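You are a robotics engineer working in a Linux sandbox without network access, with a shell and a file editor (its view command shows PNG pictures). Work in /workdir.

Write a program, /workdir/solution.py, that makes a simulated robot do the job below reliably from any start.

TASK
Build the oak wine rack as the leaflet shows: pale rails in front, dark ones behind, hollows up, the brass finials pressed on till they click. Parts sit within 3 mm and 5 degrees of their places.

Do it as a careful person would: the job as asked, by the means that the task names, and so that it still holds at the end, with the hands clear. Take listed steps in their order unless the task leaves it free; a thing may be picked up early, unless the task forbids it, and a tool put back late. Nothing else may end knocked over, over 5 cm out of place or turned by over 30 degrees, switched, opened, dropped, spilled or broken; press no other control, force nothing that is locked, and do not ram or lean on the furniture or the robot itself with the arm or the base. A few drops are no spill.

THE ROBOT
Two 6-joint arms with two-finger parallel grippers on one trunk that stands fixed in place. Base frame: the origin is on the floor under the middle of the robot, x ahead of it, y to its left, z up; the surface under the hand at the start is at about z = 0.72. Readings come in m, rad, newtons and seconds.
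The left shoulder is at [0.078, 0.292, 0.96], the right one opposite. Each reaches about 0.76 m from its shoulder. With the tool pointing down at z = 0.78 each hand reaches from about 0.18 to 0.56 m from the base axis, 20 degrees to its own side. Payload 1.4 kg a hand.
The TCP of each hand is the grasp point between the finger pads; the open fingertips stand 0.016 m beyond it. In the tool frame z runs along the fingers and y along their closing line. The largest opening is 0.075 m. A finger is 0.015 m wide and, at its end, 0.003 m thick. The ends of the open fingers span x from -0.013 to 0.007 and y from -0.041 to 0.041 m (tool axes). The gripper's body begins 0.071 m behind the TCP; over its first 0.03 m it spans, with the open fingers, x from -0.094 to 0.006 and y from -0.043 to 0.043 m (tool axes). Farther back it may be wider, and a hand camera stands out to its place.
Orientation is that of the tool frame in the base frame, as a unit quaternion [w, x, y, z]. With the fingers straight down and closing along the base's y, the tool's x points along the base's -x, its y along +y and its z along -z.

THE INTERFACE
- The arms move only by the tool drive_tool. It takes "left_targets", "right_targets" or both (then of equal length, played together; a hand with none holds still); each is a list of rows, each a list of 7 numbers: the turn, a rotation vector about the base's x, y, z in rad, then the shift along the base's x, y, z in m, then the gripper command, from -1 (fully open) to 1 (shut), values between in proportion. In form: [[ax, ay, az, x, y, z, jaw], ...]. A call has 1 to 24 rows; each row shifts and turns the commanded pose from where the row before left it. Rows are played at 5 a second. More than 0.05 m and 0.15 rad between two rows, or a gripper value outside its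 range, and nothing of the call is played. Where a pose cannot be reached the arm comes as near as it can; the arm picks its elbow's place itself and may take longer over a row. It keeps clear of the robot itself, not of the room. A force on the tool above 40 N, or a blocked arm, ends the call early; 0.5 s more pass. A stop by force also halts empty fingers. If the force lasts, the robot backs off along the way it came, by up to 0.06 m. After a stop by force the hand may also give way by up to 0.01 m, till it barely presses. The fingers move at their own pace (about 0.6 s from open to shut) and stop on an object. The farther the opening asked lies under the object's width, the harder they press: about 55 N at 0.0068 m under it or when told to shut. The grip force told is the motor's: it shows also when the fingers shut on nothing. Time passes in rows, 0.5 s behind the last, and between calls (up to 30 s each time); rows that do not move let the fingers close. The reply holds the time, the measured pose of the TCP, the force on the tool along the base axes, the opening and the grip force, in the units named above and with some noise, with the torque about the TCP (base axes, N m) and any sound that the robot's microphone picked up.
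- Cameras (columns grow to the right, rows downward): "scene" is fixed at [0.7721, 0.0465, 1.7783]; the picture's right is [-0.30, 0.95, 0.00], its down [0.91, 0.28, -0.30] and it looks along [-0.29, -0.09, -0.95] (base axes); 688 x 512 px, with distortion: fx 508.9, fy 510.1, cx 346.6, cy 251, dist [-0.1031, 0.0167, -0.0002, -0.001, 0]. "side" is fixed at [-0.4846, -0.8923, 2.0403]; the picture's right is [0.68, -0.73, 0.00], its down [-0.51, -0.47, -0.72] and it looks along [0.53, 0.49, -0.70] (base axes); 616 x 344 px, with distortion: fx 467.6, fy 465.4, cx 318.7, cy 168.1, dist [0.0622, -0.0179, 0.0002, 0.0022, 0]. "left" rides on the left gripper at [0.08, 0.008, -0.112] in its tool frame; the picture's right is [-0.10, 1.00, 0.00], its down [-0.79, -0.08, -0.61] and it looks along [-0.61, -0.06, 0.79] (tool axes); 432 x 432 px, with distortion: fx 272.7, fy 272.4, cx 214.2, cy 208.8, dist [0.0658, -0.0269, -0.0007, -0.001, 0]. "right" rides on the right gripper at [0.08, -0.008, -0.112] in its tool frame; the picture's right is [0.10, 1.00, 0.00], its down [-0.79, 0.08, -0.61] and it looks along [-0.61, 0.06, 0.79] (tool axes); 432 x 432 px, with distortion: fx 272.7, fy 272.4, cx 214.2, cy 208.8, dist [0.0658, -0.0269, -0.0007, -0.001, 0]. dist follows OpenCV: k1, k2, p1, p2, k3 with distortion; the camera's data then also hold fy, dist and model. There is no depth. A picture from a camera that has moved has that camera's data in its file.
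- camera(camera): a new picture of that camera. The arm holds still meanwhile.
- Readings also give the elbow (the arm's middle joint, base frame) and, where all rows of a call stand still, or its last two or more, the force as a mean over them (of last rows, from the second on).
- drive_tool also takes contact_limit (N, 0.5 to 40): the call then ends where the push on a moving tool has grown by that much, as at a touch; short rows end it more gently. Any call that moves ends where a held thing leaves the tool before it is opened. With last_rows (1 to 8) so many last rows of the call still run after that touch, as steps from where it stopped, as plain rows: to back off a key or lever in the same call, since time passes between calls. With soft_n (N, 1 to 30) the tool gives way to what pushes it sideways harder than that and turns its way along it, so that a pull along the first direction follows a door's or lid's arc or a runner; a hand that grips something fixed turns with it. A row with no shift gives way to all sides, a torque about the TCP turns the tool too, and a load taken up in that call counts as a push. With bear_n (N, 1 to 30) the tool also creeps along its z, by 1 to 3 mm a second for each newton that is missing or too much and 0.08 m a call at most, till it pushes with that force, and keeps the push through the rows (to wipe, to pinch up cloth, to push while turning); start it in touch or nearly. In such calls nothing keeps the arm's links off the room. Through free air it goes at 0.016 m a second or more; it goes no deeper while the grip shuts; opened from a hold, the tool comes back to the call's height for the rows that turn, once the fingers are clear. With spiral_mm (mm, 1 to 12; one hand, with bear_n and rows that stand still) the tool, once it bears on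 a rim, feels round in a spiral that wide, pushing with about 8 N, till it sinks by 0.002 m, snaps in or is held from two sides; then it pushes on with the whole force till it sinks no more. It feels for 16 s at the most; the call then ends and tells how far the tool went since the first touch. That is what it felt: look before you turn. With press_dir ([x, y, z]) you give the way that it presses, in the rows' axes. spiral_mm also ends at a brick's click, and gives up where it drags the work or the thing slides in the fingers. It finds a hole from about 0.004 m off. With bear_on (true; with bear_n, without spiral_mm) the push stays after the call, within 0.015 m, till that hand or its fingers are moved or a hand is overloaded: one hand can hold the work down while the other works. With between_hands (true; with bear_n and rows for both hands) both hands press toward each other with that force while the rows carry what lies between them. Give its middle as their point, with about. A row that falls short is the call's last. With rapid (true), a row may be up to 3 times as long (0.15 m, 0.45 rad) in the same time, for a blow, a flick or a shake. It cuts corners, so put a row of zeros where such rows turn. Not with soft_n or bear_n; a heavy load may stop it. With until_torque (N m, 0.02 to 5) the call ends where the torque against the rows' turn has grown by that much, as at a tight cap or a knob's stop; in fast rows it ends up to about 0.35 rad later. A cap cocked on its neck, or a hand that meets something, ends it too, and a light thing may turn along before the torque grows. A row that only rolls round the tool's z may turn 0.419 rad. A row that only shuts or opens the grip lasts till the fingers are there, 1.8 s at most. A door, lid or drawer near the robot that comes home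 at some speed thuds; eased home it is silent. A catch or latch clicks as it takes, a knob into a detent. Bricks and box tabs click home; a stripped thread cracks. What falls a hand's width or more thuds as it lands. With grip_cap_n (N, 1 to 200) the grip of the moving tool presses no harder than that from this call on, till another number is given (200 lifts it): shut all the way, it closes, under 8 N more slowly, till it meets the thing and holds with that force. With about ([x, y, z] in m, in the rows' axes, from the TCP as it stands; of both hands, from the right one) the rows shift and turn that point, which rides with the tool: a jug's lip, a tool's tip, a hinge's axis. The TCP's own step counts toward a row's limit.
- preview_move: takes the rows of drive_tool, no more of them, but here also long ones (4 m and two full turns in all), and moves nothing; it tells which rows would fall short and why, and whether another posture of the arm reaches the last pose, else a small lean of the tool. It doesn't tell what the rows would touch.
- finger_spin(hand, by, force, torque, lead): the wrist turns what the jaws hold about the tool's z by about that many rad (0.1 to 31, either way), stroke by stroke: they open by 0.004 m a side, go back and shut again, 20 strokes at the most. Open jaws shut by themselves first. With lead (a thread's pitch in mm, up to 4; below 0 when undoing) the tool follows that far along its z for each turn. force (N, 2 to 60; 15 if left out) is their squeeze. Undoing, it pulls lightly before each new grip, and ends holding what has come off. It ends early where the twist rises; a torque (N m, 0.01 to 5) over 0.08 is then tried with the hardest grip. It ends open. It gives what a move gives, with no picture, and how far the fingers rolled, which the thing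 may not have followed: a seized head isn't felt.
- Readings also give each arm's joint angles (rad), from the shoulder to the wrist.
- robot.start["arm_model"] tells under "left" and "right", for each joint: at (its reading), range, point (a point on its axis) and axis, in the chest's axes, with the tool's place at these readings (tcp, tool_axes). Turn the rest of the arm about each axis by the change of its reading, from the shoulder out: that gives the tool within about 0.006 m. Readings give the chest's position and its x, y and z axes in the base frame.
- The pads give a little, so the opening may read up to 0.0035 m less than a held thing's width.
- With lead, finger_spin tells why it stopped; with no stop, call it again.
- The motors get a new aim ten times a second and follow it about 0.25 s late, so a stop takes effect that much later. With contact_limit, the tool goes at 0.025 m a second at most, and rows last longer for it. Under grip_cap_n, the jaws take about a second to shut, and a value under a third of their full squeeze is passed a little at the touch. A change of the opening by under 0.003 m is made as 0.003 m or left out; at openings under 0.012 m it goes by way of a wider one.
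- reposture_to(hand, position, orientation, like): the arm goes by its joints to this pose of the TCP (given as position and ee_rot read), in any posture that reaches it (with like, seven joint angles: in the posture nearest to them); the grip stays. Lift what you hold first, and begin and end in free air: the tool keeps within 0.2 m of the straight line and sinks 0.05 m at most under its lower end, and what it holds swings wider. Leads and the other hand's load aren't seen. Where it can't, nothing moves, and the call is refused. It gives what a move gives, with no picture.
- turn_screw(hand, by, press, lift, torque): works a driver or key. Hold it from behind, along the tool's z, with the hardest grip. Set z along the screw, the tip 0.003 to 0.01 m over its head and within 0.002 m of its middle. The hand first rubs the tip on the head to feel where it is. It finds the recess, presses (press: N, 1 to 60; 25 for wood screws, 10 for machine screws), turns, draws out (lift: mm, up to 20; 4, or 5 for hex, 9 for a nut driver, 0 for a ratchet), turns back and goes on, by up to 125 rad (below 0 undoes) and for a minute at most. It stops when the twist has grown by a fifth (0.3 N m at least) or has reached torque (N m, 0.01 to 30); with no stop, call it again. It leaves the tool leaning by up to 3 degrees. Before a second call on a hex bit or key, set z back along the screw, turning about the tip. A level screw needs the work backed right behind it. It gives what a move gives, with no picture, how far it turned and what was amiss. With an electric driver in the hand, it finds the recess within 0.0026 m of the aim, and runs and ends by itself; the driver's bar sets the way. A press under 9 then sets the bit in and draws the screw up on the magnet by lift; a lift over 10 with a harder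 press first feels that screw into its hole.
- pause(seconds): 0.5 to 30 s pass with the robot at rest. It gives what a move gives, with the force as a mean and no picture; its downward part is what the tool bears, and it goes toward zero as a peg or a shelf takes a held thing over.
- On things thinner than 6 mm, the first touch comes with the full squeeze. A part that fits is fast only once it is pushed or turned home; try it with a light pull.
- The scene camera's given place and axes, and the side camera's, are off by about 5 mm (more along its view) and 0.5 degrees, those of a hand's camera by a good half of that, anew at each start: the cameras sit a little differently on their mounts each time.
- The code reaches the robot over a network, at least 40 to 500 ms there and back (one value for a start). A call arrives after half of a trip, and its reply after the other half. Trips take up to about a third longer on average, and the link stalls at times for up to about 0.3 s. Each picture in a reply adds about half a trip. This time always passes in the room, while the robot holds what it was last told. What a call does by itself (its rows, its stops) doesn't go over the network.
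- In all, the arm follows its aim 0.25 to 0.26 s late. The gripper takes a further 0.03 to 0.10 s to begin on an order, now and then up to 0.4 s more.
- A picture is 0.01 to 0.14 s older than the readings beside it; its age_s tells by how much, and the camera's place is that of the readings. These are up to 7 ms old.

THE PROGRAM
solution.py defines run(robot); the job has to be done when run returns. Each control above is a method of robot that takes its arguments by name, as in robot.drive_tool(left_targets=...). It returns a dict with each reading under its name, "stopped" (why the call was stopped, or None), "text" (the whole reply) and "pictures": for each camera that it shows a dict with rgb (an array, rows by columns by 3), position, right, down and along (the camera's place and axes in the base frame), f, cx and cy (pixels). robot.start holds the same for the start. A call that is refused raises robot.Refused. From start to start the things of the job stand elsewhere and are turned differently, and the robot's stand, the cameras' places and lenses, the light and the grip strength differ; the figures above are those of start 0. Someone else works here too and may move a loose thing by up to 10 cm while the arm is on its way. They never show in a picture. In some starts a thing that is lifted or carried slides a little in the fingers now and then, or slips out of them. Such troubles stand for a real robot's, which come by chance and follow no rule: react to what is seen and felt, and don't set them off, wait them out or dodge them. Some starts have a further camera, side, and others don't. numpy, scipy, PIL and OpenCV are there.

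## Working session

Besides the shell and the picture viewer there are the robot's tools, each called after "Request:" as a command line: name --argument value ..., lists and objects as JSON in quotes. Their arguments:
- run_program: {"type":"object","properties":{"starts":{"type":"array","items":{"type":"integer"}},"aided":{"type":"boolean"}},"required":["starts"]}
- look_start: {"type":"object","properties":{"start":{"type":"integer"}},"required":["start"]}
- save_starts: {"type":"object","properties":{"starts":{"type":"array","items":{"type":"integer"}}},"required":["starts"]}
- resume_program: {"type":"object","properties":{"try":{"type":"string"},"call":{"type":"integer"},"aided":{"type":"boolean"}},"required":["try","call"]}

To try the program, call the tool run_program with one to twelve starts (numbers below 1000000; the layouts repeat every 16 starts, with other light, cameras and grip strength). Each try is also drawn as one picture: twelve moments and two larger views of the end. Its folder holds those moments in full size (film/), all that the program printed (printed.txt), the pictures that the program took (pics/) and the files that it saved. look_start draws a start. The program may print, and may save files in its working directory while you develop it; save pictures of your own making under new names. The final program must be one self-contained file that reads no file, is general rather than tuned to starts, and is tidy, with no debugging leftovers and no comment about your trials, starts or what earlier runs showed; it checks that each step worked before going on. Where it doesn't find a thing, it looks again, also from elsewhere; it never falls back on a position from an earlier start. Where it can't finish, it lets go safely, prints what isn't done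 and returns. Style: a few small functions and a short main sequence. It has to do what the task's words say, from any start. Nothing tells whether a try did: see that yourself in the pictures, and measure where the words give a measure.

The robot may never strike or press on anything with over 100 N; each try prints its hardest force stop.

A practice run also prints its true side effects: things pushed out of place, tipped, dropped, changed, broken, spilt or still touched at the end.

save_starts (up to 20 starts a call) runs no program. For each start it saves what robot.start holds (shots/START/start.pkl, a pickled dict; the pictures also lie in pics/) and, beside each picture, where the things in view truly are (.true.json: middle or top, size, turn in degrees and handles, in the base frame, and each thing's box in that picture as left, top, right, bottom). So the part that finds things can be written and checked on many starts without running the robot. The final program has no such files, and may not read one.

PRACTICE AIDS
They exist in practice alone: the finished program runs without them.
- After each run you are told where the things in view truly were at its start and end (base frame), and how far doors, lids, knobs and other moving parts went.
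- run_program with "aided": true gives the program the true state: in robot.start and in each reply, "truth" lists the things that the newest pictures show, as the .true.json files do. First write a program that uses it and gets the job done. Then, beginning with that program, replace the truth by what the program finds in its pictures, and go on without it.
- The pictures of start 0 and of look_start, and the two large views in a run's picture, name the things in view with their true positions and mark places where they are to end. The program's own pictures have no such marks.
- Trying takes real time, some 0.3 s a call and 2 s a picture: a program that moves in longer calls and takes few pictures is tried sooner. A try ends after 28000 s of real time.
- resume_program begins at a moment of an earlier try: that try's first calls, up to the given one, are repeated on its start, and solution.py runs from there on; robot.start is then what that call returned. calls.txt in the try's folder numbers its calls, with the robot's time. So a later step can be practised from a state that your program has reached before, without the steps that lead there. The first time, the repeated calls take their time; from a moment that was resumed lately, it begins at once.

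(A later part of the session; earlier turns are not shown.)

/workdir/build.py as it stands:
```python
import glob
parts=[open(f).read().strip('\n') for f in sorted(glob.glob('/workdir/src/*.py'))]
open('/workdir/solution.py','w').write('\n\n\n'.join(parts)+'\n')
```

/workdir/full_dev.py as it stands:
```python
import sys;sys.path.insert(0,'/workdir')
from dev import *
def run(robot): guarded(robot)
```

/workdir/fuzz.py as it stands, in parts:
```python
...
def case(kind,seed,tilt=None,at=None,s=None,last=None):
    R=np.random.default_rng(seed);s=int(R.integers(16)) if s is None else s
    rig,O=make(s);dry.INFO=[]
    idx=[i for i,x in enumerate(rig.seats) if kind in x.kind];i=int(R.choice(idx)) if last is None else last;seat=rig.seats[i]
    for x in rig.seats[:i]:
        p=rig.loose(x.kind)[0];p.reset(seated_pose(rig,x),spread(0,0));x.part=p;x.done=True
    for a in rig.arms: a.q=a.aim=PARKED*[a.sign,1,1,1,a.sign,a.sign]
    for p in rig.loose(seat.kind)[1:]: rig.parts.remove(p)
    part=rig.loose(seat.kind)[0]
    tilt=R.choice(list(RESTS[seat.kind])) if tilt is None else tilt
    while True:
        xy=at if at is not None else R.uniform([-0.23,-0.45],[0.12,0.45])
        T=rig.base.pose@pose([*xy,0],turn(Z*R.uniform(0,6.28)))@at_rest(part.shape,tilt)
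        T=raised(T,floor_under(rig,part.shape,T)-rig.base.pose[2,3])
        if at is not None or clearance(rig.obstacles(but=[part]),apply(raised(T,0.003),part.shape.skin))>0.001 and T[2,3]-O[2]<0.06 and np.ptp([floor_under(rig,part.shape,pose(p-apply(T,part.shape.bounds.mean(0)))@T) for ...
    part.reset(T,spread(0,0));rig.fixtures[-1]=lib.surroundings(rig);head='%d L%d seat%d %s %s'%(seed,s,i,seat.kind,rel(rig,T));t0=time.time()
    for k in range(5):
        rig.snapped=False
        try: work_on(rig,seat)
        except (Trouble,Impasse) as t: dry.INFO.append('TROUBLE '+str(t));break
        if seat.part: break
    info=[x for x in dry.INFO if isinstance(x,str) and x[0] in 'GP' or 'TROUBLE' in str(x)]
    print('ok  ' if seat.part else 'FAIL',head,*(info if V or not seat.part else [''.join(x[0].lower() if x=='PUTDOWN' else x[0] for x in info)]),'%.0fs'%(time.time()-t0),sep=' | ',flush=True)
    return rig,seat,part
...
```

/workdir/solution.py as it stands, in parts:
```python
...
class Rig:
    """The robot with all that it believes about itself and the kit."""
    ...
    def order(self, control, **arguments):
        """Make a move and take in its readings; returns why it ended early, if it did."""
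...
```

```bash
cd /workdir && cat > t56.py <<'EOF'
import fuzz
from fuzz import *
kind,seats=sys.argv[1],eval(sys.argv[2])
for seed in range(int(sys.argv[3]),int(sys.argv[3])+100):
    R=np.random.default_rng(seed+5)
    at=[R.uniform(-0.19,0.1),R.choice([-1,1])*R.uniform(0.2 if kind!='rail' else 0.26,0.42 if kind!='rail' else 0.3)]
    if 0.33<abs(at[1])<0.42: at[1]=np.sign(at[1])*(0.31 if abs(at[1])<0.39 else 0.44)
    case(kind,seed,90 if kind=='post' else None,at,None,int(R.choice(seats)))
EOF
(timeout 560 python3 t56.py post "[8,9,10,11]" 400 > /tmp/a.txt 2>&1 & timeout 560 python3 t56.py rail "[12,13]" 500 > /tmp/b.txt 2>&1; wait); for f in /tmp/a.txt /tmp/b.txt; do cat $f | cut -c1-330 | awk '/^FAIL|Error|Trace/{print} /^ok/{split($0,a,"|"); c[a[3]]++} END{for(k in c) print k,c[k]}'; done
```

```text
FAIL | 400 L12 seat8 post [  81 -326   12] tilt90 yaw-140 | TROUBLE no post can be picked up | 1s
FAIL | 403 L10 seat8 post [  -8 -227   12] tilt90 yaw-23 | G r p[90  0  9] z[ 0.  0. -1.] y[-0. -1. -0.] c0.35 s0 | PUTDOWN | G r p[90  0  9] z[ 0.  0. -1.] y[-0. -1. -0.] c0.35 s0 | PUTDOWN | G r p[90  0  9] z[ 0.  0. -1.] y[-0. -1. -0.] c0.35 s0 | PUTDOWN | G r p[90  0  9] z[ 0.  0. -1.] y[-0. -1. -0.] c0.35 s0 | PUTDOWN | G r
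FAIL | 405 L5 seat11 post [-78 316  12] tilt90 yaw74 | TROUBLE no post can be picked up | 1s
FAIL | 412 L13 seat9 post [  86 -331   12] tilt90 yaw-180 | TROUBLE no post can be picked up | 1s
FAIL | 413 L4 seat11 post [ -99 -270   12] tilt90 yaw175 | TROUBLE no post can be picked up | 1s
FAIL | 416 L10 seat8 post [-139 -280   12] tilt90 yaw176 | G l p[25  0 -8] z[0.7 0.  0.7] y[-0. -1. -0.] c0.37 s0 | PUTDOWN | G r p[ 0  0 11] z[ 0.  0. -1.] y[-0. -1. -0.] c0.03 s0 | PUTDOWN | G r p[ 0  0 11] z[ 0.  0. -1.] y[0. 1. 0.] c0.03 s0 | PUTDOWN | TROUBLE no post can be picked up | 31s
FAIL | 417 L2 seat10 post [ -19 -310   12] tilt90 yaw155 | TROUBLE no post can be picked up | 1s
FAIL | 422 L4 seat11 post [ -12 -318   12] tilt90 yaw-113 | TROUBLE no post can be picked up | 1s
FAIL | 423 L8 seat10 post [   1 -330   12] tilt90 yaw-163 | TROUBLE no post can be picked up | 1s
FAIL | 424 L5 seat8 post [-51 309  12] tilt90 yaw91 | TROUBLE no post can be picked up | 1s
FAIL | 428 L4 seat10 post [ -71 -271   12] tilt90 yaw-144 | TROUBLE no post can be picked up | 1s
FAIL | 432 L12 seat11 post [-107 -308   12] tilt90 yaw-148 | G r p[ 0  0 11] z[ 0.  0. -1.] y[0. 1. 0.] c0.03 s0 | PUTDOWN | TROUBLE no post can be picked up | 17s
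FAIL | 433 L4 seat10 post [ 71 293  12] tilt90 yaw-144 | TROUBLE no post can be picked up | 1s
FAIL | 435 L10 seat8 post [ 81 265  12] tilt90 yaw146 | TROUBLE no post can be picked up | 1s
FAIL | 438 L14 seat9 post [-152  302   12] tilt90 yaw-114 | TROUBLE no post can be picked up | 1s
FAIL | 439 L7 seat8 post [ 56 290  12] tilt90 yaw-160 | TROUBLE no post can be picked up | 1s
FAIL | 440 L2 seat8 post [-46 329  12] tilt90 yaw23 | TROUBLE no post can be picked up | 1s
FAIL | 442 L8 seat10 post [  16 -283   12] tilt90 yaw-75 | TROUBLE no post can be picked up | 1s
FAIL | 447 L7 seat8 post [ 107 -319   12] tilt90 yaw-116 | TROUBLE no post can be picked up | 1s
FAIL | 448 L12 seat9 post [-150  316   12] tilt90 yaw40 | G l p[ 2  0 11] z[-0.1  0.  -1. ] y[-0. -1. -0.] c0.08 s0 | PUTDOWN | TROUBLE no post can be picked up | 14s
 GpGpGP  1
 GP  22
 GpGP  7
FAIL | 506 L9 seat12 dark rail [ 84 271  12] tilt0 yaw139 | TROUBLE no dark rail can be picked up | 1s
FAIL | 510 L4 seat12 dark rail [  1 298  12] tilt90 yaw161 | TROUBLE no dark rail can be picked up | 1s
FAIL | 512 L5 seat12 dark rail [ 37 269  12] tilt0 yaw-17 | TROUBLE no dark rail can be picked up | 1s
FAIL | 515 L2 seat12 dark rail [-110  266   12] tilt90 yaw35 | G l p[25  0  8] z[ 0.  0. -1.] y[0. 1. 0.] c0.39 s0 | PUTDOWN | G l p[25  0  8] z[ 0.  0. -1.] y[0. 1. 0.] c0.39 s0 | PUTDOWN | G l p[25  0  8] z[ 0.  0. -1.] y[0. 1. 0.] c0.39 s0 | PUTDOWN | G l p[25  0  8] z[ 0.  0. -1.] y[0. 1. 0.] c0.39 s0 | PUTDOWN | G l p[25  0
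FAIL | 516 L3 seat12 dark rail [ 39 279  12] tilt0 yaw-125 | TROUBLE no dark rail can be picked up | 1s
FAIL | 520 L4 seat12 dark rail [ 25 260  12] tilt0 yaw143 | TROUBLE no dark rail can be picked up | 1s
FAIL | 524 L1 seat12 dark rail [-155  298   12] tilt0 yaw-178 | G l p[ 0  0 11] z[ 0.  0. -1.] y[-0. -1. -0.] c0.03 s0 | PUTDOWN | TROUBLE no dark rail can be picked up | 25s
FAIL | 525 L11 seat12 dark rail [ -8 297  12] tilt180 yaw12 | TROUBLE no dark rail can be picked up | 1s
FAIL | 534 L11 seat12 dark rail [-185  288   12] tilt90 yaw-34 | G l p[90  0  9] z[ 0.  0. -1.] y[-0. -1. -0.] c0.34 s0 | PUTDOWN | G l p[ 0  0 11] z[ 0.  0. -1.] y[0. 1. 0.] c0.11 s0 | PUTDOWN | G l p[ 0  0 11] z[ 0.  0. -1.] y[-0. -1. -0.] c0.04 s0 | PUTDOWN | G l p[ 0  0 11] z[ 0.  0. -1.] y[0. 1. 0.] c0.04 s0 | PUTDOWN | G l
FAIL | 544 L3 seat13 pale rail [-169 -266   12] tilt0 yaw-43 | G r p[ 0  0 11] z[ 0.  0. -1.] y[-0. -1. -0.] c0.10 s0 | PUTDOWN | TROUBLE no pale rail can be picked up | 25s
FAIL | 547 L4 seat12 dark rail [-155  280   12] tilt0 yaw-140 | G l p[-3  0 11] z[ 0.3  0.  -1. ] y[0. 1. 0.] c0.18 s0 | PUTDOWN | TROUBLE no dark rail can be picked up | 22s
FAIL | 552 L0 seat12 dark rail [ 47 263  12] tilt0 yaw90 | TROUBLE no dark rail can be picked up | 1s
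FAIL | 553 L10 seat12 dark rail [ -1 283  12] tilt180 yaw-133 | TROUBLE no dark rail can be picked up | 1s
FAIL | 555 L6 seat12 dark rail [-52 281  12] tilt0 yaw4 | G l p[ 0  0 11] z[ 0.  0. -1.] y[-0. -1. -0.] c0.09 s0 | PUTDOWN | G l p[ 2  0 11] z[-0.1  0.  -1. ] y[-0. -1. -0.] c0.10 s0 | PUTDOWN | TROUBLE no dark rail can be picked up | 50s
 GGP  33
 GP  9
```

```bash
cd /workdir && sed -i 's/        xy=at if at is not None else R.uniform(\[-0.23,-0.45\],\[0.12,0.45\])/        xy=at if at is not None else R.uniform([-0.23,-0.45],[0.12,0.45])\n        if at is None and last is not None and (np.abs(xy)<[0.11,0.14]).all(): continue/' fuzz.py && cat > t56.py <<'EOF'
import fuzz
from fuzz import *
kind,seats=sys.argv[1],eval(sys.argv[2])
for seed in range(int(sys.argv[3]),int(sys.argv[3])+100):
    case(kind,seed,90 if kind=='post' else None,None,None,int(np.random.default_rng(seed+5).choice(seats)))
EOF
(timeout 560 python3 t56.py post "[8,9,10,11]" 400 > /tmp/a.txt 2>&1 & timeout 560 python3 t56.py rail "[12,13]" 500 > /tmp/b.txt 2>&1; wait); for f in /tmp/a.txt /tmp/b.txt; do cat $f | cut -c1-300 | awk '/^FAIL|Error|Trace/{print} /^ok/{split($0,a,"|"); c[a[3]]++} END{for(k in c) print k,c[k]}'; done
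```

```text
 GP  29
 GpGP  5
FAIL | 512 L5 seat13 pale rail [ 103 -417   12] tilt0 yaw84 | TROUBLE no pale rail can be picked up | 2s
FAIL | 563 L3 seat13 pale rail [ 87 307  12] tilt0 yaw-108 | TROUBLE no pale rail can be picked up | 5s
 GGP  54
 GGGP  1
 GP  19
```

```bash
cd /workdir
python3 build.py && cp full_dev.py solution.py
```

```text
(no output)
```

Request:
run_program --starts '[301,302,303,305,306,307]' --aided true

```text
start 301: the program ran to its end; ended at 2107 s after 1042 calls; force stops 0; side effects: wine rack post2 on the floor; wine rack tie0 on the floor; wine rack finial0 on the floor; picture: runs/027_start301/film.png
truly, at the start (base frame, m): pale neck rail middle [0.5, 0.24, 0.75], turned 0.0 degrees; dark bottle rail middle [0.5, -0.12, 0.75], turned 0.0 degrees; turned post middle [0.6, 0.412, 0.793], turned -90.0 degrees; turned post middle [0.538, 0.412, 0.793], turned -90.0 degrees; turned post middle [0.476, 0.412, 0.793], turned -90.0 degrees; turned post middle [0.414, 0.412, 0.793], turned -90.0 degrees; pale neck rail middle [0.5, 0.296, 0.75], turned 0.0 degrees; dark bottle rail middle [0.5, -0.176, 0.75], turned 0.0 degrees; turned post middle [0.6, -0.292, 0.793], turned -90.0 degrees; turned post middle [0.538, -0.292, 0.793], turned -90.0 degrees; turned post middle [0.476, -0.292, 0.793], turned -90.0 degrees; turned post middle [0.414, -0.292, 0.793], turned -90.0 degrees; pale neck rail middle [0.5, 0.352, 0.75], turned 0.0 degrees; dark bottle rail middle [0.5, -0.232, 0.75], turned 0.0 degrees; side tie middle [0.357, 0.17, 0.751], turned 0.0 degrees; side tie middle [0.357, -0.05, 0.751], turned 0.0 degrees
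truly, at the end (base frame, m): pale neck rail middle [0.44, 0.06, 0.766], turned -90.0 degrees; dark bottle rail middle [0.596, 0.063, 0.859], turned 89.0 degrees; turned post middle [0.599, 0.172, 0.834], turned -125.0 degrees; turned post middle [0.463, 0.111, 0.776], turned -89.0 degrees; turned post middle [0.117, -0.15, 0.055], turned -138.0 degrees; turned post middle [0.44, 0.171, 0.833], turned -126.0 degrees; pale neck rail middle [0.441, 0.063, 0.859], turned -89.0 degrees; dark bottle rail middle [0.601, 0.059, 0.766], turned -90.0 degrees; turned post middle [0.584, -0.037, 0.927], turned -17.0 degrees; turned post middle [0.596, -0.048, 0.834], turned 15.0 degrees; turned post middle [0.448, -0.038, 0.929], turned -52.0 degrees; turned post middle [0.442, -0.048, 0.834], turned -59.0 degrees; pale neck rail middle [0.478, 0.07, 0.928], turned -105.0 degrees; dark bottle rail middle [0.513, 0.048, 0.92], turned 130.0 degrees; side tie middle [0.328, 0.175, 0.004], turned -142.0 degrees; side tie middle [0.522, -0.007, 0.82], turned -90.0 degrees
dark rail, tier 1: the dark rail is not seen where it should be
dark rail, tier 1: the part has slipped out of the fingers
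dark rail, tier 2: the dark rail is not seen where it should be
finial, tier 3: the finial does not click
finial, tier 3: the finial does not click
finial, tier 3: the finial does not click
finial, tier 3: the finial does not click
finial, tier 3: the finial does not click
CRASH

start 302: the program ran to its end; ended at 1144 s after 541 calls; force stops 0; side effects: wine rack heel2 is still touched; picture: runs/027_start302/film.png
truly, at the start (base frame, m): pale neck rail middle [0.4, 0.19, 0.75], turned 0.0 degrees; dark bottle rail middle [0.4, -0.17, 0.75], turned 0.0 degrees; turned post middle [0.5, 0.362, 0.793], turned -90.0 degrees; turned post middle [0.438, 0.362, 0.793], turned -90.0 degrees; turned post middle [0.376, 0.362, 0.793], turned -90.0 degrees; turned post middle [0.314, 0.362, 0.793], turned -90.0 degrees; pale neck rail middle [0.4, 0.246, 0.75], turned 0.0 degrees; dark bottle rail middle [0.4, -0.226, 0.75], turned 0.0 degrees; turned post middle [0.5, -0.342, 0.793], turned -90.0 degrees; turned post middle [0.438, -0.342, 0.793], turned -90.0 degrees; turned post middle [0.376, -0.342, 0.793], turned -90.0 degrees; turned post middle [0.314, -0.342, 0.793], turned -90.0 degrees; pale neck rail middle [0.4, 0.302, 0.75], turned 0.0 degrees; dark bottle rail middle [0.4, -0.282, 0.75], turned 0.0 degrees; side tie middle [0.257, 0.12, 0.751], turned 0.0 degrees; side tie middle [0.257, -0.1, 0.751], turned 0.0 degrees
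truly, at the end (base frame, m): pale neck rail middle [0.34, 0.01, 0.766], turned -90.0 degrees; dark bottle rail middle [0.5, 0.01, 0.766], turned 90.0 degrees; turned post middle [0.5, 0.12, 0.833], turned -123.0 degrees; turned post middle [0.438, 0.362, 0.793], turned -90.0 degrees; turned post middle [0.376, 0.362, 0.793], turned -90.0 degrees; turned post middle [0.34, 0.12, 0.833], turned -135.0 degrees; pale neck rail middle [0.4, 0.246, 0.75], turned 0.0 degrees; dark bottle rail middle [0.401, -0.226, 0.75], turned 0.0 degrees; turned post middle [0.5, -0.1, 0.833], turned -66.0 degrees; turned post middle [0.438, -0.342, 0.793], turned -90.0 degrees; turned post middle [0.34, -0.1, 0.833], turned -45.0 degrees; turned post middle [0.314, -0.342, 0.793], turned -90.0 degrees; pale neck rail middle [0.4, 0.302, 0.75], turned 0.0 degrees; dark bottle rail middle [0.299, 0.393, 1.014], turned 131.0 degrees; side tie middle [0.257, 0.12, 0.751], turned 0.0 degrees; side tie middle [0.257, -0.1, 0.751], turned 0.0 degrees
dark rail, tier 2: the part has slipped out of the fingers
dark rail, tier 2: the part has slipped out of the fingers
dark rail, tier 2: the dark rail is not seen where it should be
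dark rail, tier 2: the dark rail is not seen where it should be
dark rail, tier 2: the dark rail does not go over its pegs
dark rail, tier 2: the dark rail does not go over its pegs
dark rail, tier 2: the dark rail does not go over its pegs
dark rail, tier 2: there is no room to put the dark rail down
CRASH

start 303: the program ran to its end; ended at 1757 s after 947 calls; force stops 0; side effects: none; picture: runs/027_start303/film.png
truly, at the start (base frame, m): pale neck rail middle [0.45, 0.14, 0.75], turned 0.0 degrees; dark bottle rail middle [0.45, -0.22, 0.75], turned 0.0 degrees; turned post middle [0.55, 0.312, 0.793], turned -90.0 degrees; turned post middle [0.488, 0.312, 0.793], turned -90.0 degrees; turned post middle [0.426, 0.312, 0.793], turned -90.0 degrees; turned post middle [0.364, 0.312, 0.793], turned -90.0 degrees; pale neck rail middle [0.45, 0.196, 0.75], turned 0.0 degrees; dark bottle rail middle [0.45, -0.276, 0.75], turned 0.0 degrees; turned post middle [0.55, -0.392, 0.793], turned -90.0 degrees; turned post middle [0.488, -0.392, 0.793], turned -90.0 degrees; turned post middle [0.426, -0.392, 0.793], turned -90.0 degrees; turned post middle [0.364, -0.392, 0.793], turned -90.0 degrees; pale neck rail middle [0.45, 0.252, 0.75], turned 0.0 degrees; dark bottle rail middle [0.45, -0.332, 0.75], turned 0.0 degrees; side tie middle [0.307, 0.07, 0.751], turned 0.0 degrees; side tie middle [0.307, -0.15, 0.751], turned 0.0 degrees
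truly, at the end (base frame, m): pale neck rail middle [0.39, -0.04, 0.766], turned -90.0 degrees; dark bottle rail middle [0.55, -0.04, 0.766], turned 90.0 degrees; turned post middle [0.55, 0.069, 0.833], turned -149.0 degrees; turned post middle [0.55, 0.07, 0.925], turned -121.0 degrees; turned post middle [0.39, 0.069, 0.925], turned -120.0 degrees; turned post middle [0.39, 0.069, 0.833], turned -120.0 degrees; pale neck rail middle [0.39, -0.041, 0.858], turned -90.0 degrees; dark bottle rail middle [0.55, -0.041, 0.858], turned 90.0 degrees; turned post middle [0.55, -0.15, 0.833], turned -58.0 degrees; turned post middle [0.55, -0.15, 0.925], turned -58.0 degrees; turned post middle [0.39, -0.151, 0.925], turned -47.0 degrees; turned post middle [0.39, -0.151, 0.833], turned -45.0 degrees; pale neck rail middle [0.39, -0.041, 0.95], turned -90.0 degrees; dark bottle rail middle [0.55, -0.04, 0.95], turned 90.0 degrees; side tie middle [0.469, 0.069, 0.966], turned 90.0 degrees; side tie middle [0.47, -0.15, 0.966], turned -90.0 degrees
pale rail, tier 1: the pale rail has been moved
pale rail, tier 1: the pale rail has not gone over its pegs
finial, tier 3: the part has slipped out of the fingers
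The rack is built.

start 305: the program ran to its end; ended at 1620 s after 890 calls; force stops 0; side effects: none; picture: runs/027_start305/film.png
truly, at the start (base frame, m): pale neck rail middle [0.5, 0.14, 0.75], turned 0.0 degrees; dark bottle rail middle [0.5, -0.22, 0.75], turned 0.0 degrees; turned post middle [0.6, 0.312, 0.793], turned -90.0 degrees; turned post middle [0.538, 0.312, 0.793], turned -90.0 degrees; turned post middle [0.476, 0.312, 0.793], turned -90.0 degrees; turned post middle [0.414, 0.312, 0.793], turned -90.0 degrees; pale neck rail middle [0.5, 0.196, 0.75], turned 0.0 degrees; dark bottle rail middle [0.5, -0.276, 0.75], turned 0.0 degrees; turned post middle [0.6, -0.392, 0.793], turned -90.0 degrees; turned post middle [0.538, -0.392, 0.793], turned -90.0 degrees; turned post middle [0.476, -0.392, 0.793], turned -90.0 degrees; turned post middle [0.414, -0.392, 0.793], turned -90.0 degrees; pale neck rail middle [0.5, 0.252, 0.75], turned 0.0 degrees; dark bottle rail middle [0.5, -0.332, 0.75], turned 0.0 degrees; side tie middle [0.357, 0.07, 0.751], turned 0.0 degrees; side tie middle [0.357, -0.15, 0.751], turned 0.0 degrees
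truly, at the end (base frame, m): pale neck rail middle [0.44, -0.04, 0.766], turned -90.0 degrees; dark bottle rail middle [0.6, -0.04, 0.766], turned 90.0 degrees; turned post middle [0.6, 0.07, 0.925], turned -174.0 degrees; turned post middle [0.6, 0.07, 0.833], turned 176.0 degrees; turned post middle [0.44, 0.07, 0.925], turned -119.0 degrees; turned post middle [0.44, 0.07, 0.833], turned -120.0 degrees; pale neck rail middle [0.44, -0.041, 0.858], turned -90.0 degrees; dark bottle rail middle [0.6, -0.04, 0.858], turned 90.0 degrees; turned post middle [0.6, -0.15, 0.833], turned -43.0 degrees; turned post middle [0.6, -0.15, 0.925], turned -75.0 degrees; turned post middle [0.44, -0.15, 0.925], turned -60.0 degrees; turned post middle [0.44, -0.15, 0.833], turned -59.0 degrees; pale neck rail middle [0.44, -0.04, 0.95], turned -90.0 degrees; dark bottle rail middle [0.6, -0.04, 0.95], turned 90.0 degrees; side tie middle [0.52, 0.069, 0.966], turned 90.0 degrees; side tie middle [0.52, -0.15, 0.966], turned -90.0 degrees
tie, tier 3: the left arm is held back
finial, tier 3: left hand out of reach, approached as far as the arm can
The rack is built.

start 306: the program ran to its end; ended at 1843 s after 947 calls; force stops 0; side effects: none; picture: runs/027_start306/film.png
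truly, at the start (base frame, m): pale neck rail middle [0.55, 0.19, 0.75], turned 0.0 degrees; dark bottle rail middle [0.55, -0.17, 0.75], turned 0.0 degrees; turned post middle [0.65, 0.362, 0.793], turned -90.0 degrees; turned post middle [0.588, 0.362, 0.793], turned -90.0 degrees; turned post middle [0.526, 0.362, 0.793], turned -90.0 degrees; turned post middle [0.464, 0.362, 0.793], turned -90.0 degrees; pale neck rail middle [0.55, 0.246, 0.75], turned 0.0 degrees; dark bottle rail middle [0.55, -0.226, 0.75], turned 0.0 degrees; turned post middle [0.65, -0.342, 0.793], turned -90.0 degrees; turned post middle [0.588, -0.342, 0.793], turned -90.0 degrees; turned post middle [0.526, -0.342, 0.793], turned -90.0 degrees; turned post middle [0.464, -0.342, 0.793], turned -90.0 degrees; pale neck rail middle [0.55, 0.302, 0.75], turned 0.0 degrees; dark bottle rail middle [0.55, -0.282, 0.75], turned 0.0 degrees; side tie middle [0.407, 0.12, 0.751], turned 0.0 degrees; side tie middle [0.407, -0.1, 0.751], turned 0.0 degrees
truly, at the end (base frame, m): pale neck rail middle [0.49, 0.009, 0.766], turned -90.0 degrees; dark bottle rail middle [0.65, 0.009, 0.766], turned 90.0 degrees; turned post middle [0.65, 0.119, 0.833], turned -136.0 degrees; turned post middle [0.49, -0.1, 0.925], turned -28.0 degrees; turned post middle [0.65, 0.119, 0.925], turned -105.0 degrees; turned post middle [0.49, 0.12, 0.833], turned -120.0 degrees; pale neck rail middle [0.49, 0.01, 0.858], turned -90.0 degrees; dark bottle rail middle [0.651, 0.01, 0.858], turned 90.0 degrees; turned post middle [0.651, -0.1, 0.925], turned -44.0 degrees; turned post middle [0.65, -0.1, 0.833], turned 1.0 degrees; turned post middle [0.49, 0.119, 0.925], turned -31.0 degrees; turned post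 middle [0.49, -0.1, 0.833], turned -59.0 degrees; pale neck rail middle [0.489, 0.01, 0.95], turned -90.0 degrees; dark bottle rail middle [0.651, 0.01, 0.95], turned 90.0 degrees; side tie middle [0.569, 0.119, 0.966], turned 90.0 degrees; side tie middle [0.571, -0.1, 0.966], turned -90.0 degrees
post, tier 1: the part has slipped out of the fingers
dark rail, tier 3: the part has slipped out of the fingers
The rack is built.

start 307: the program ran to its end; ended at 1565 s after 867 calls; force stops 0; side effects: none; picture: runs/027_start307/film.png
truly, at the start (base frame, m): pale neck rail middle [0.5, 0.04, 0.75], turned 0.0 degrees; dark bottle rail middle [0.5, -0.32, 0.75], turned 0.0 degrees; turned post middle [0.6, 0.212, 0.793], turned -90.0 degrees; turned post middle [0.538, 0.212, 0.793], turned -90.0 degrees; turned post middle [0.476, 0.212, 0.793], turned -90.0 degrees; turned post middle [0.414, 0.212, 0.793], turned -90.0 degrees; pale neck rail middle [0.5, 0.096, 0.75], turned 0.0 degrees; dark bottle rail middle [0.5, -0.376, 0.75], turned 0.0 degrees; turned post middle [0.6, -0.492, 0.793], turned -90.0 degrees; turned post middle [0.538, -0.492, 0.793], turned -90.0 degrees; turned post middle [0.476, -0.492, 0.793], turned -90.0 degrees; turned post middle [0.414, -0.492, 0.793], turned -90.0 degrees; pale neck rail middle [0.5, 0.152, 0.75], turned 0.0 degrees; dark bottle rail middle [0.5, -0.432, 0.75], turned 0.0 degrees; side tie middle [0.357, -0.03, 0.751], turned 0.0 degrees; side tie middle [0.357, -0.25, 0.751], turned 0.0 degrees
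truly, at the end (base frame, m): pale neck rail middle [0.44, -0.14, 0.766], turned -90.0 degrees; dark bottle rail middle [0.6, -0.14, 0.766], turned 90.0 degrees; turned post middle [0.6, -0.031, 0.833], turned -44.0 degrees; turned post middle [0.6, -0.031, 0.925], turned -45.0 degrees; turned post middle [0.44, -0.031, 0.925], turned -122.0 degrees; turned post middle [0.44, -0.031, 0.833], turned -121.0 degrees; pale neck rail middle [0.44, -0.141, 0.858], turned -90.0 degrees; dark bottle rail middle [0.601, -0.14, 0.858], turned 90.0 degrees; turned post middle [0.6, -0.25, 0.925], turned -61.0 degrees; turned post middle [0.6, -0.25, 0.833], turned -59.0 degrees; turned post middle [0.44, -0.25, 0.925], turned -59.0 degrees; turned post middle [0.44, -0.25, 0.833], turned -45.0 degrees; pale neck rail middle [0.44, -0.14, 0.95], turned -90.0 degrees; dark bottle rail middle [0.6, -0.14, 0.95], turned 90.0 degrees; side tie middle [0.52, -0.03, 0.966], turned 90.0 degrees; side tie middle [0.519, -0.249, 0.966], turned -90.0 degrees
The rack is built.
```

```bash
cd /workdir && python3 build.py >/dev/null; grep -n "^==\|RECOVER\|^- p\|^- hand\|heights\|STOP\|HEARD\|SHORT\|LOSE\|ODD\|SystemExit" runs/027_start301/log.txt | cut -c1-170 | sed -n '1,400p' | awk 'NR<32 || NR>62' | head -130
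```

```text
43:== seat 0 dark rail [0, 1] call 21 clock 71.2 17:40:04
50:- pick [ -20 -180   12] tilt0 yaw0 l p[90  0  9] z[-0.8  0.  -0.6] y[-0. -1. -0.] c0.34 s0
55:- RECOVER the dark rail is not seen where it should be call 30
57:  LOSE dark rail [ -20 -180   12] tilt0 yaw0
66:== seat 0 dark rail [0, 1] call 39 clock 119.1 17:41:02
69:- pick [ -20 -236   12] tilt0 yaw0 l p[90  0  9] z[-0.8  0.  -0.6] y[-0. -1. -0.] c0.37 s0
78:- place l p[90  0 10] z[-0.8  0.  -0.6] y[-0. -1. -0.] c1.36 s20 call 51
79:   STOP drive_tool stopped in row 19 (left hand): the held thing left the tool; the commanded pose is now the measured one call 52
80:  LOSE dark rail [  30 -205  107] tilt23 yaw149
81:- RECOVER the part has slipped out of the fingers call 53
89:  ODD dark bottle rail [  -5. -220.   26.] {'yaw': -20.0, 'tilt': 90}
91:== seat 0 dark rail [0, 1] call 60 clock 178.2 17:42:18
94:- pick [  -4 -219   25] tilt90 yaw160 l p[90 -6  0] z[-0.9  0.4  0. ] y[-0. -0. -1.] c0.57 s0
103:- hand_over r p[ 0 -4  4] z[-0.3  0.7 -0.7] y[-0.  -0.7 -0.7] c0.83 s0 [-48  23 108] tilt23 yaw135 call 72
114:- place r p[-1 -3  4] z[-0.3  0.7 -0.7] y[ 0.  -0.7 -0.7] c0.73 s30 call 88
144:  heights [0.73 0.7 ] astray 0.2
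145:== seat 1 pale rail [2, 3] call 123 clock 290.6 17:45:11
148:- pick [-20 180  12] tilt0 yaw0 l p[0 0 9] z[ 0.  0. -1.] y[-0. -1. -0.] c0.33 s0
157:- place l p[1 0 4] z[-0. -0. -1.] y[ 0. -1.  0.] c0.48 s10 call 136
181:  heights [-0.11 -0.03] astray 0.5
182:== seat 2 post [0] call 166 clock 356.7 17:47:03
185:- pick [ 80 353  35] tilt1 yaw-1 l p[ 0  0 22] z[ 0.4  0.  -0.9] y[0. 1. 0.] c0.00 s0
194:- place l p[ 0  0 21] z[ 0.4  0.  -0.9] y[0. 1. 0.] c0.00 s0 call 178
214:  heights [0.68] astray 0.1
215:== seat 3 post [1] call 202 clock 423.8 17:49:24
218:- pick [  18 -352   34] tilt0 yaw-0 r p[ 0  0 22] z[ 0.7  0.  -0.7] y[0. 1. 0.] c0.12 s0
227:- place r p[-1  0 20] z[ 0.7 -0.  -0.7] y[-0.  1. -0.] c0.01 s0 call 214
242:  heights [0.72] astray 0.4
243:== seat 4 post [2] call 234 clock 488.3 17:51:44
246:- pick [-106  352   34] tilt0 yaw-0 l p[ 0  0 22] z[-0.3  0.  -1. ] y[-0. -1. -0.] c0.01 s0
256:- place l p[-2  0 23] z[-0.3 -0.  -1. ] y[-0. -1.  0.] c0.01 s0 call 246
480:- pick [ -44 -352   34] tilt0 yaw0 r p[ 0  0 22] z[-0.5  0.  -0.9] y[-0. -1. -0.] c0.00 s0
489:- place r p[ 0  0 21] z[-0.5  0.  -0.9] y[ 0. -1. -0.] c0.00 s0 call 512
503:  heights [-0.25] astray 0.5
504:== seat 12 dark rail [0, 1] call 530 clock 1049.0 18:08:24
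507:- pick [ -20 -292   12] tilt1 yaw0 r p[90  0  9] z[-0.8  0.  -0.6] y[-0. -1. -0.] c0.39 s0
521:- hand_over l p[ 0 -4  4] z[ 0.3  0.7 -0.7] y[-0.  -0.7 -0.7] c0.28 s0 [-166  148  105] tilt26 yaw-123 call 547
534:- place l p[ 0 -4  4] z[ 0.2  0.7 -0.7] y[-0.  -0.7 -0.7] c0.18 s0 call 568
548:  heights [0.22 0.1 ] astray 0.7
549:== seat 13 pale rail [2, 3] call 589 clock 1164.3 18:12:27
552:- pick [-20 292  12] tilt0 yaw0 l p[0 0 9] z[ 0.6  0.  -0.8] y[0. 1. 0.] c0.42 s0
563:- place l p[1 0 9] z[ 0.6  0.  -0.8] y[-0.  1.  0.] c0.15 s0 call 603
594:  heights [-0.04 -0.35] astray 0.9
595:== seat 14 tie [0, 2] call 640 clock 1240.5 18:15:29
598:- pick [-163  110   13] tilt0 yaw90 l p[ 0  0 -8] z[0.7 0.  0.7] y[-0. -1. -0.] c0.59 s0
607:- place l p[-1  0 -6] z[ 0.7 -0.   0.7] y[-0. -1. -0.] c0.03 s0 call 652
621:  heights [-0.19  0.23] astray 0.6
622:== seat 15 tie [1, 3] call 672 clock 1297.9 18:17:26
625:- pick [-163 -110   13] tilt0 yaw90 r p[0 0 8] z[-0.7  0.  -0.7] y[-0. -1. -0.] c0.43 s0
634:- place r p[0 0 7] z[-0.7  0.  -0.7] y[-0. -1. -0.] c0.04 s0 call 684
651:  heights [ 0.13 -0.28] astray 1.0
652:== seat 16 finial [0] call 708 clock 1359.8 18:19:28
655:- pick [-183  245   15] tilt0 yaw4 l p[6 0 7] z[-0.6  0.  -0.8] y[-0. -1. -0.] c0.43 s0
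667:- place l p[7 0 6] z[-0.6 -0.  -0.8] y[-0. -1.  0.] c0.07 s0 call 723
693:  heights [1.05] astray 0.3
694:- press finial (array([0.  , 0.  , 0.01]), 0.002, (19, 25, 31, 37)) call 753
703:   HEARD drive_tool snap call 761 F [0.5, -0.2, 0.5] [0.2, -0.5, 0.4]
707:== seat 17 finial [1] call 763 clock 1457.8 18:23:11
710:- pick [-197 -256   11] tilt90 yaw130 r p[10  0 -1] z[-1.  0. -0.] y[-0. -1. -0.] c0.40 s0
722:- place r p[10  0 -1] z[-1.  0. -0.] y[-0. -1. -0.] c0.15 s0 call 777
737:  heights [1.18] astray 0.1
738:- press finial (array([0.  , 0.  , 0.01]), 0.002, (19, 25, 31, 37)) call 797
748:   HEARD drive_tool thud call 806 F [0.3, 0.8, 1.5] [-0.1, -0.4, -1.6]
766:   STOP drive_tool stopped in row 6 (right hand): the arm was blocked (hand on something outside); the commanded pose is now the measured one call 823
773:   STOP drive_tool stopped in row 6 (right hand): the arm was blocked (hand on something outside); the commanded pose is now the measured one call 830
777:- RECOVER the finial does not click call 833
786:  ODD side tie [  0. -99. 228.] {'yaw': -82.0, 'tilt': 0}
788:== seat 17 finial [1] call 846 clock 1613.1 18:28:42
789:  heights [4.37] astray 8.2
790:- press finial (array([0.  , 0.  , 0.01]), 0.002, (19, 25, 31, 37)) call 846
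818:- RECOVER the finial does not click call 873
833:  ODD side tie [ -6. -79. 223.] {'yaw': -68.0, 'tilt': 5}
835:== seat 17 finial [1] call 896 clock 1741.5 18:31:33
836:  heights [4.92] astray 8.8
837:- press finial (array([0.  , 0.  , 0.01]), 0.002, (19, 25, 31, 37)) call 896
863:   STOP drive_tool stopped in row 7 (right hand): the arm was blocked (hand on something outside); the commanded pose is now the measured one call 922
867:- RECOVER the finial does not click call 925
876:  ODD side tie [ 11. -66. 222.] {'yaw': -76.0, 'tilt': 4}
878:== seat 17 finial [1] call 939 clock 1837.0 18:35:13
879:  heights [5.56] astray 8.8
880:- press finial (array([0.  , 0.  , 0.01]), 0.002, (19, 25, 31, 37)) call 939
909:- RECOVER the finial does not click call 966
924:  ODD side tie [ 23. -64. 221.] {'yaw': -76.0, 'tilt': 4}
926:== seat 17 finial [1] call 990 clock 1968.3 18:38:05
927:  heights [7.79] astray 8.5
928:- press finial (array([0.  , 0.  , 0.01]), 0.002, (19, 25, 31, 37)) call 990
947:   HEARD drive_tool pop, thud, thud, thud, thud call 1008 F [0.7, -0.8, -0.5] [-0.6, 0.1, 0.2]
948:   HEARD drive_tool thud, thud call 1009 F [-1.4, -0.1, 0.6] [-2.3, -2.3, -1.1]
958:- RECOVER the finial does not click call 1016
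971:  LOSE finial [  81 -118  256] tilt0 yaw-150
979:  ODD turned post [-57.  51.  38.] {'yaw': -89.0, 'tilt': 79}
980:  ODD turned post [-403. -210. -683.] {'yaw': -138.0, 'tilt': 175}
981:  ODD turned post [ 64. -97. 189.] {'yaw': -17.0, 'tilt': 14}
982:  ODD turned post [-72. -98. 191.] {'yaw': -52.0, 'tilt': 12}
983:  ODD pale neck rail [-42.  10. 190.] {'yaw': -105.0, 'tilt': 15}
984:  ODD dark bottle rail [ -7. -12. 182.] {'yaw': 130.0, 'tilt': 17}
985:  ODD side tie [-192.  115. -734.] {'yaw': -142.0, 'tilt': 180}
986:  ODD side tie [  2. -67.  82.] {'yaw': -90.0, 'tilt': 43}
1022:    if LIMIT[0]<0: raise SystemExit
1024:SystemExit
```

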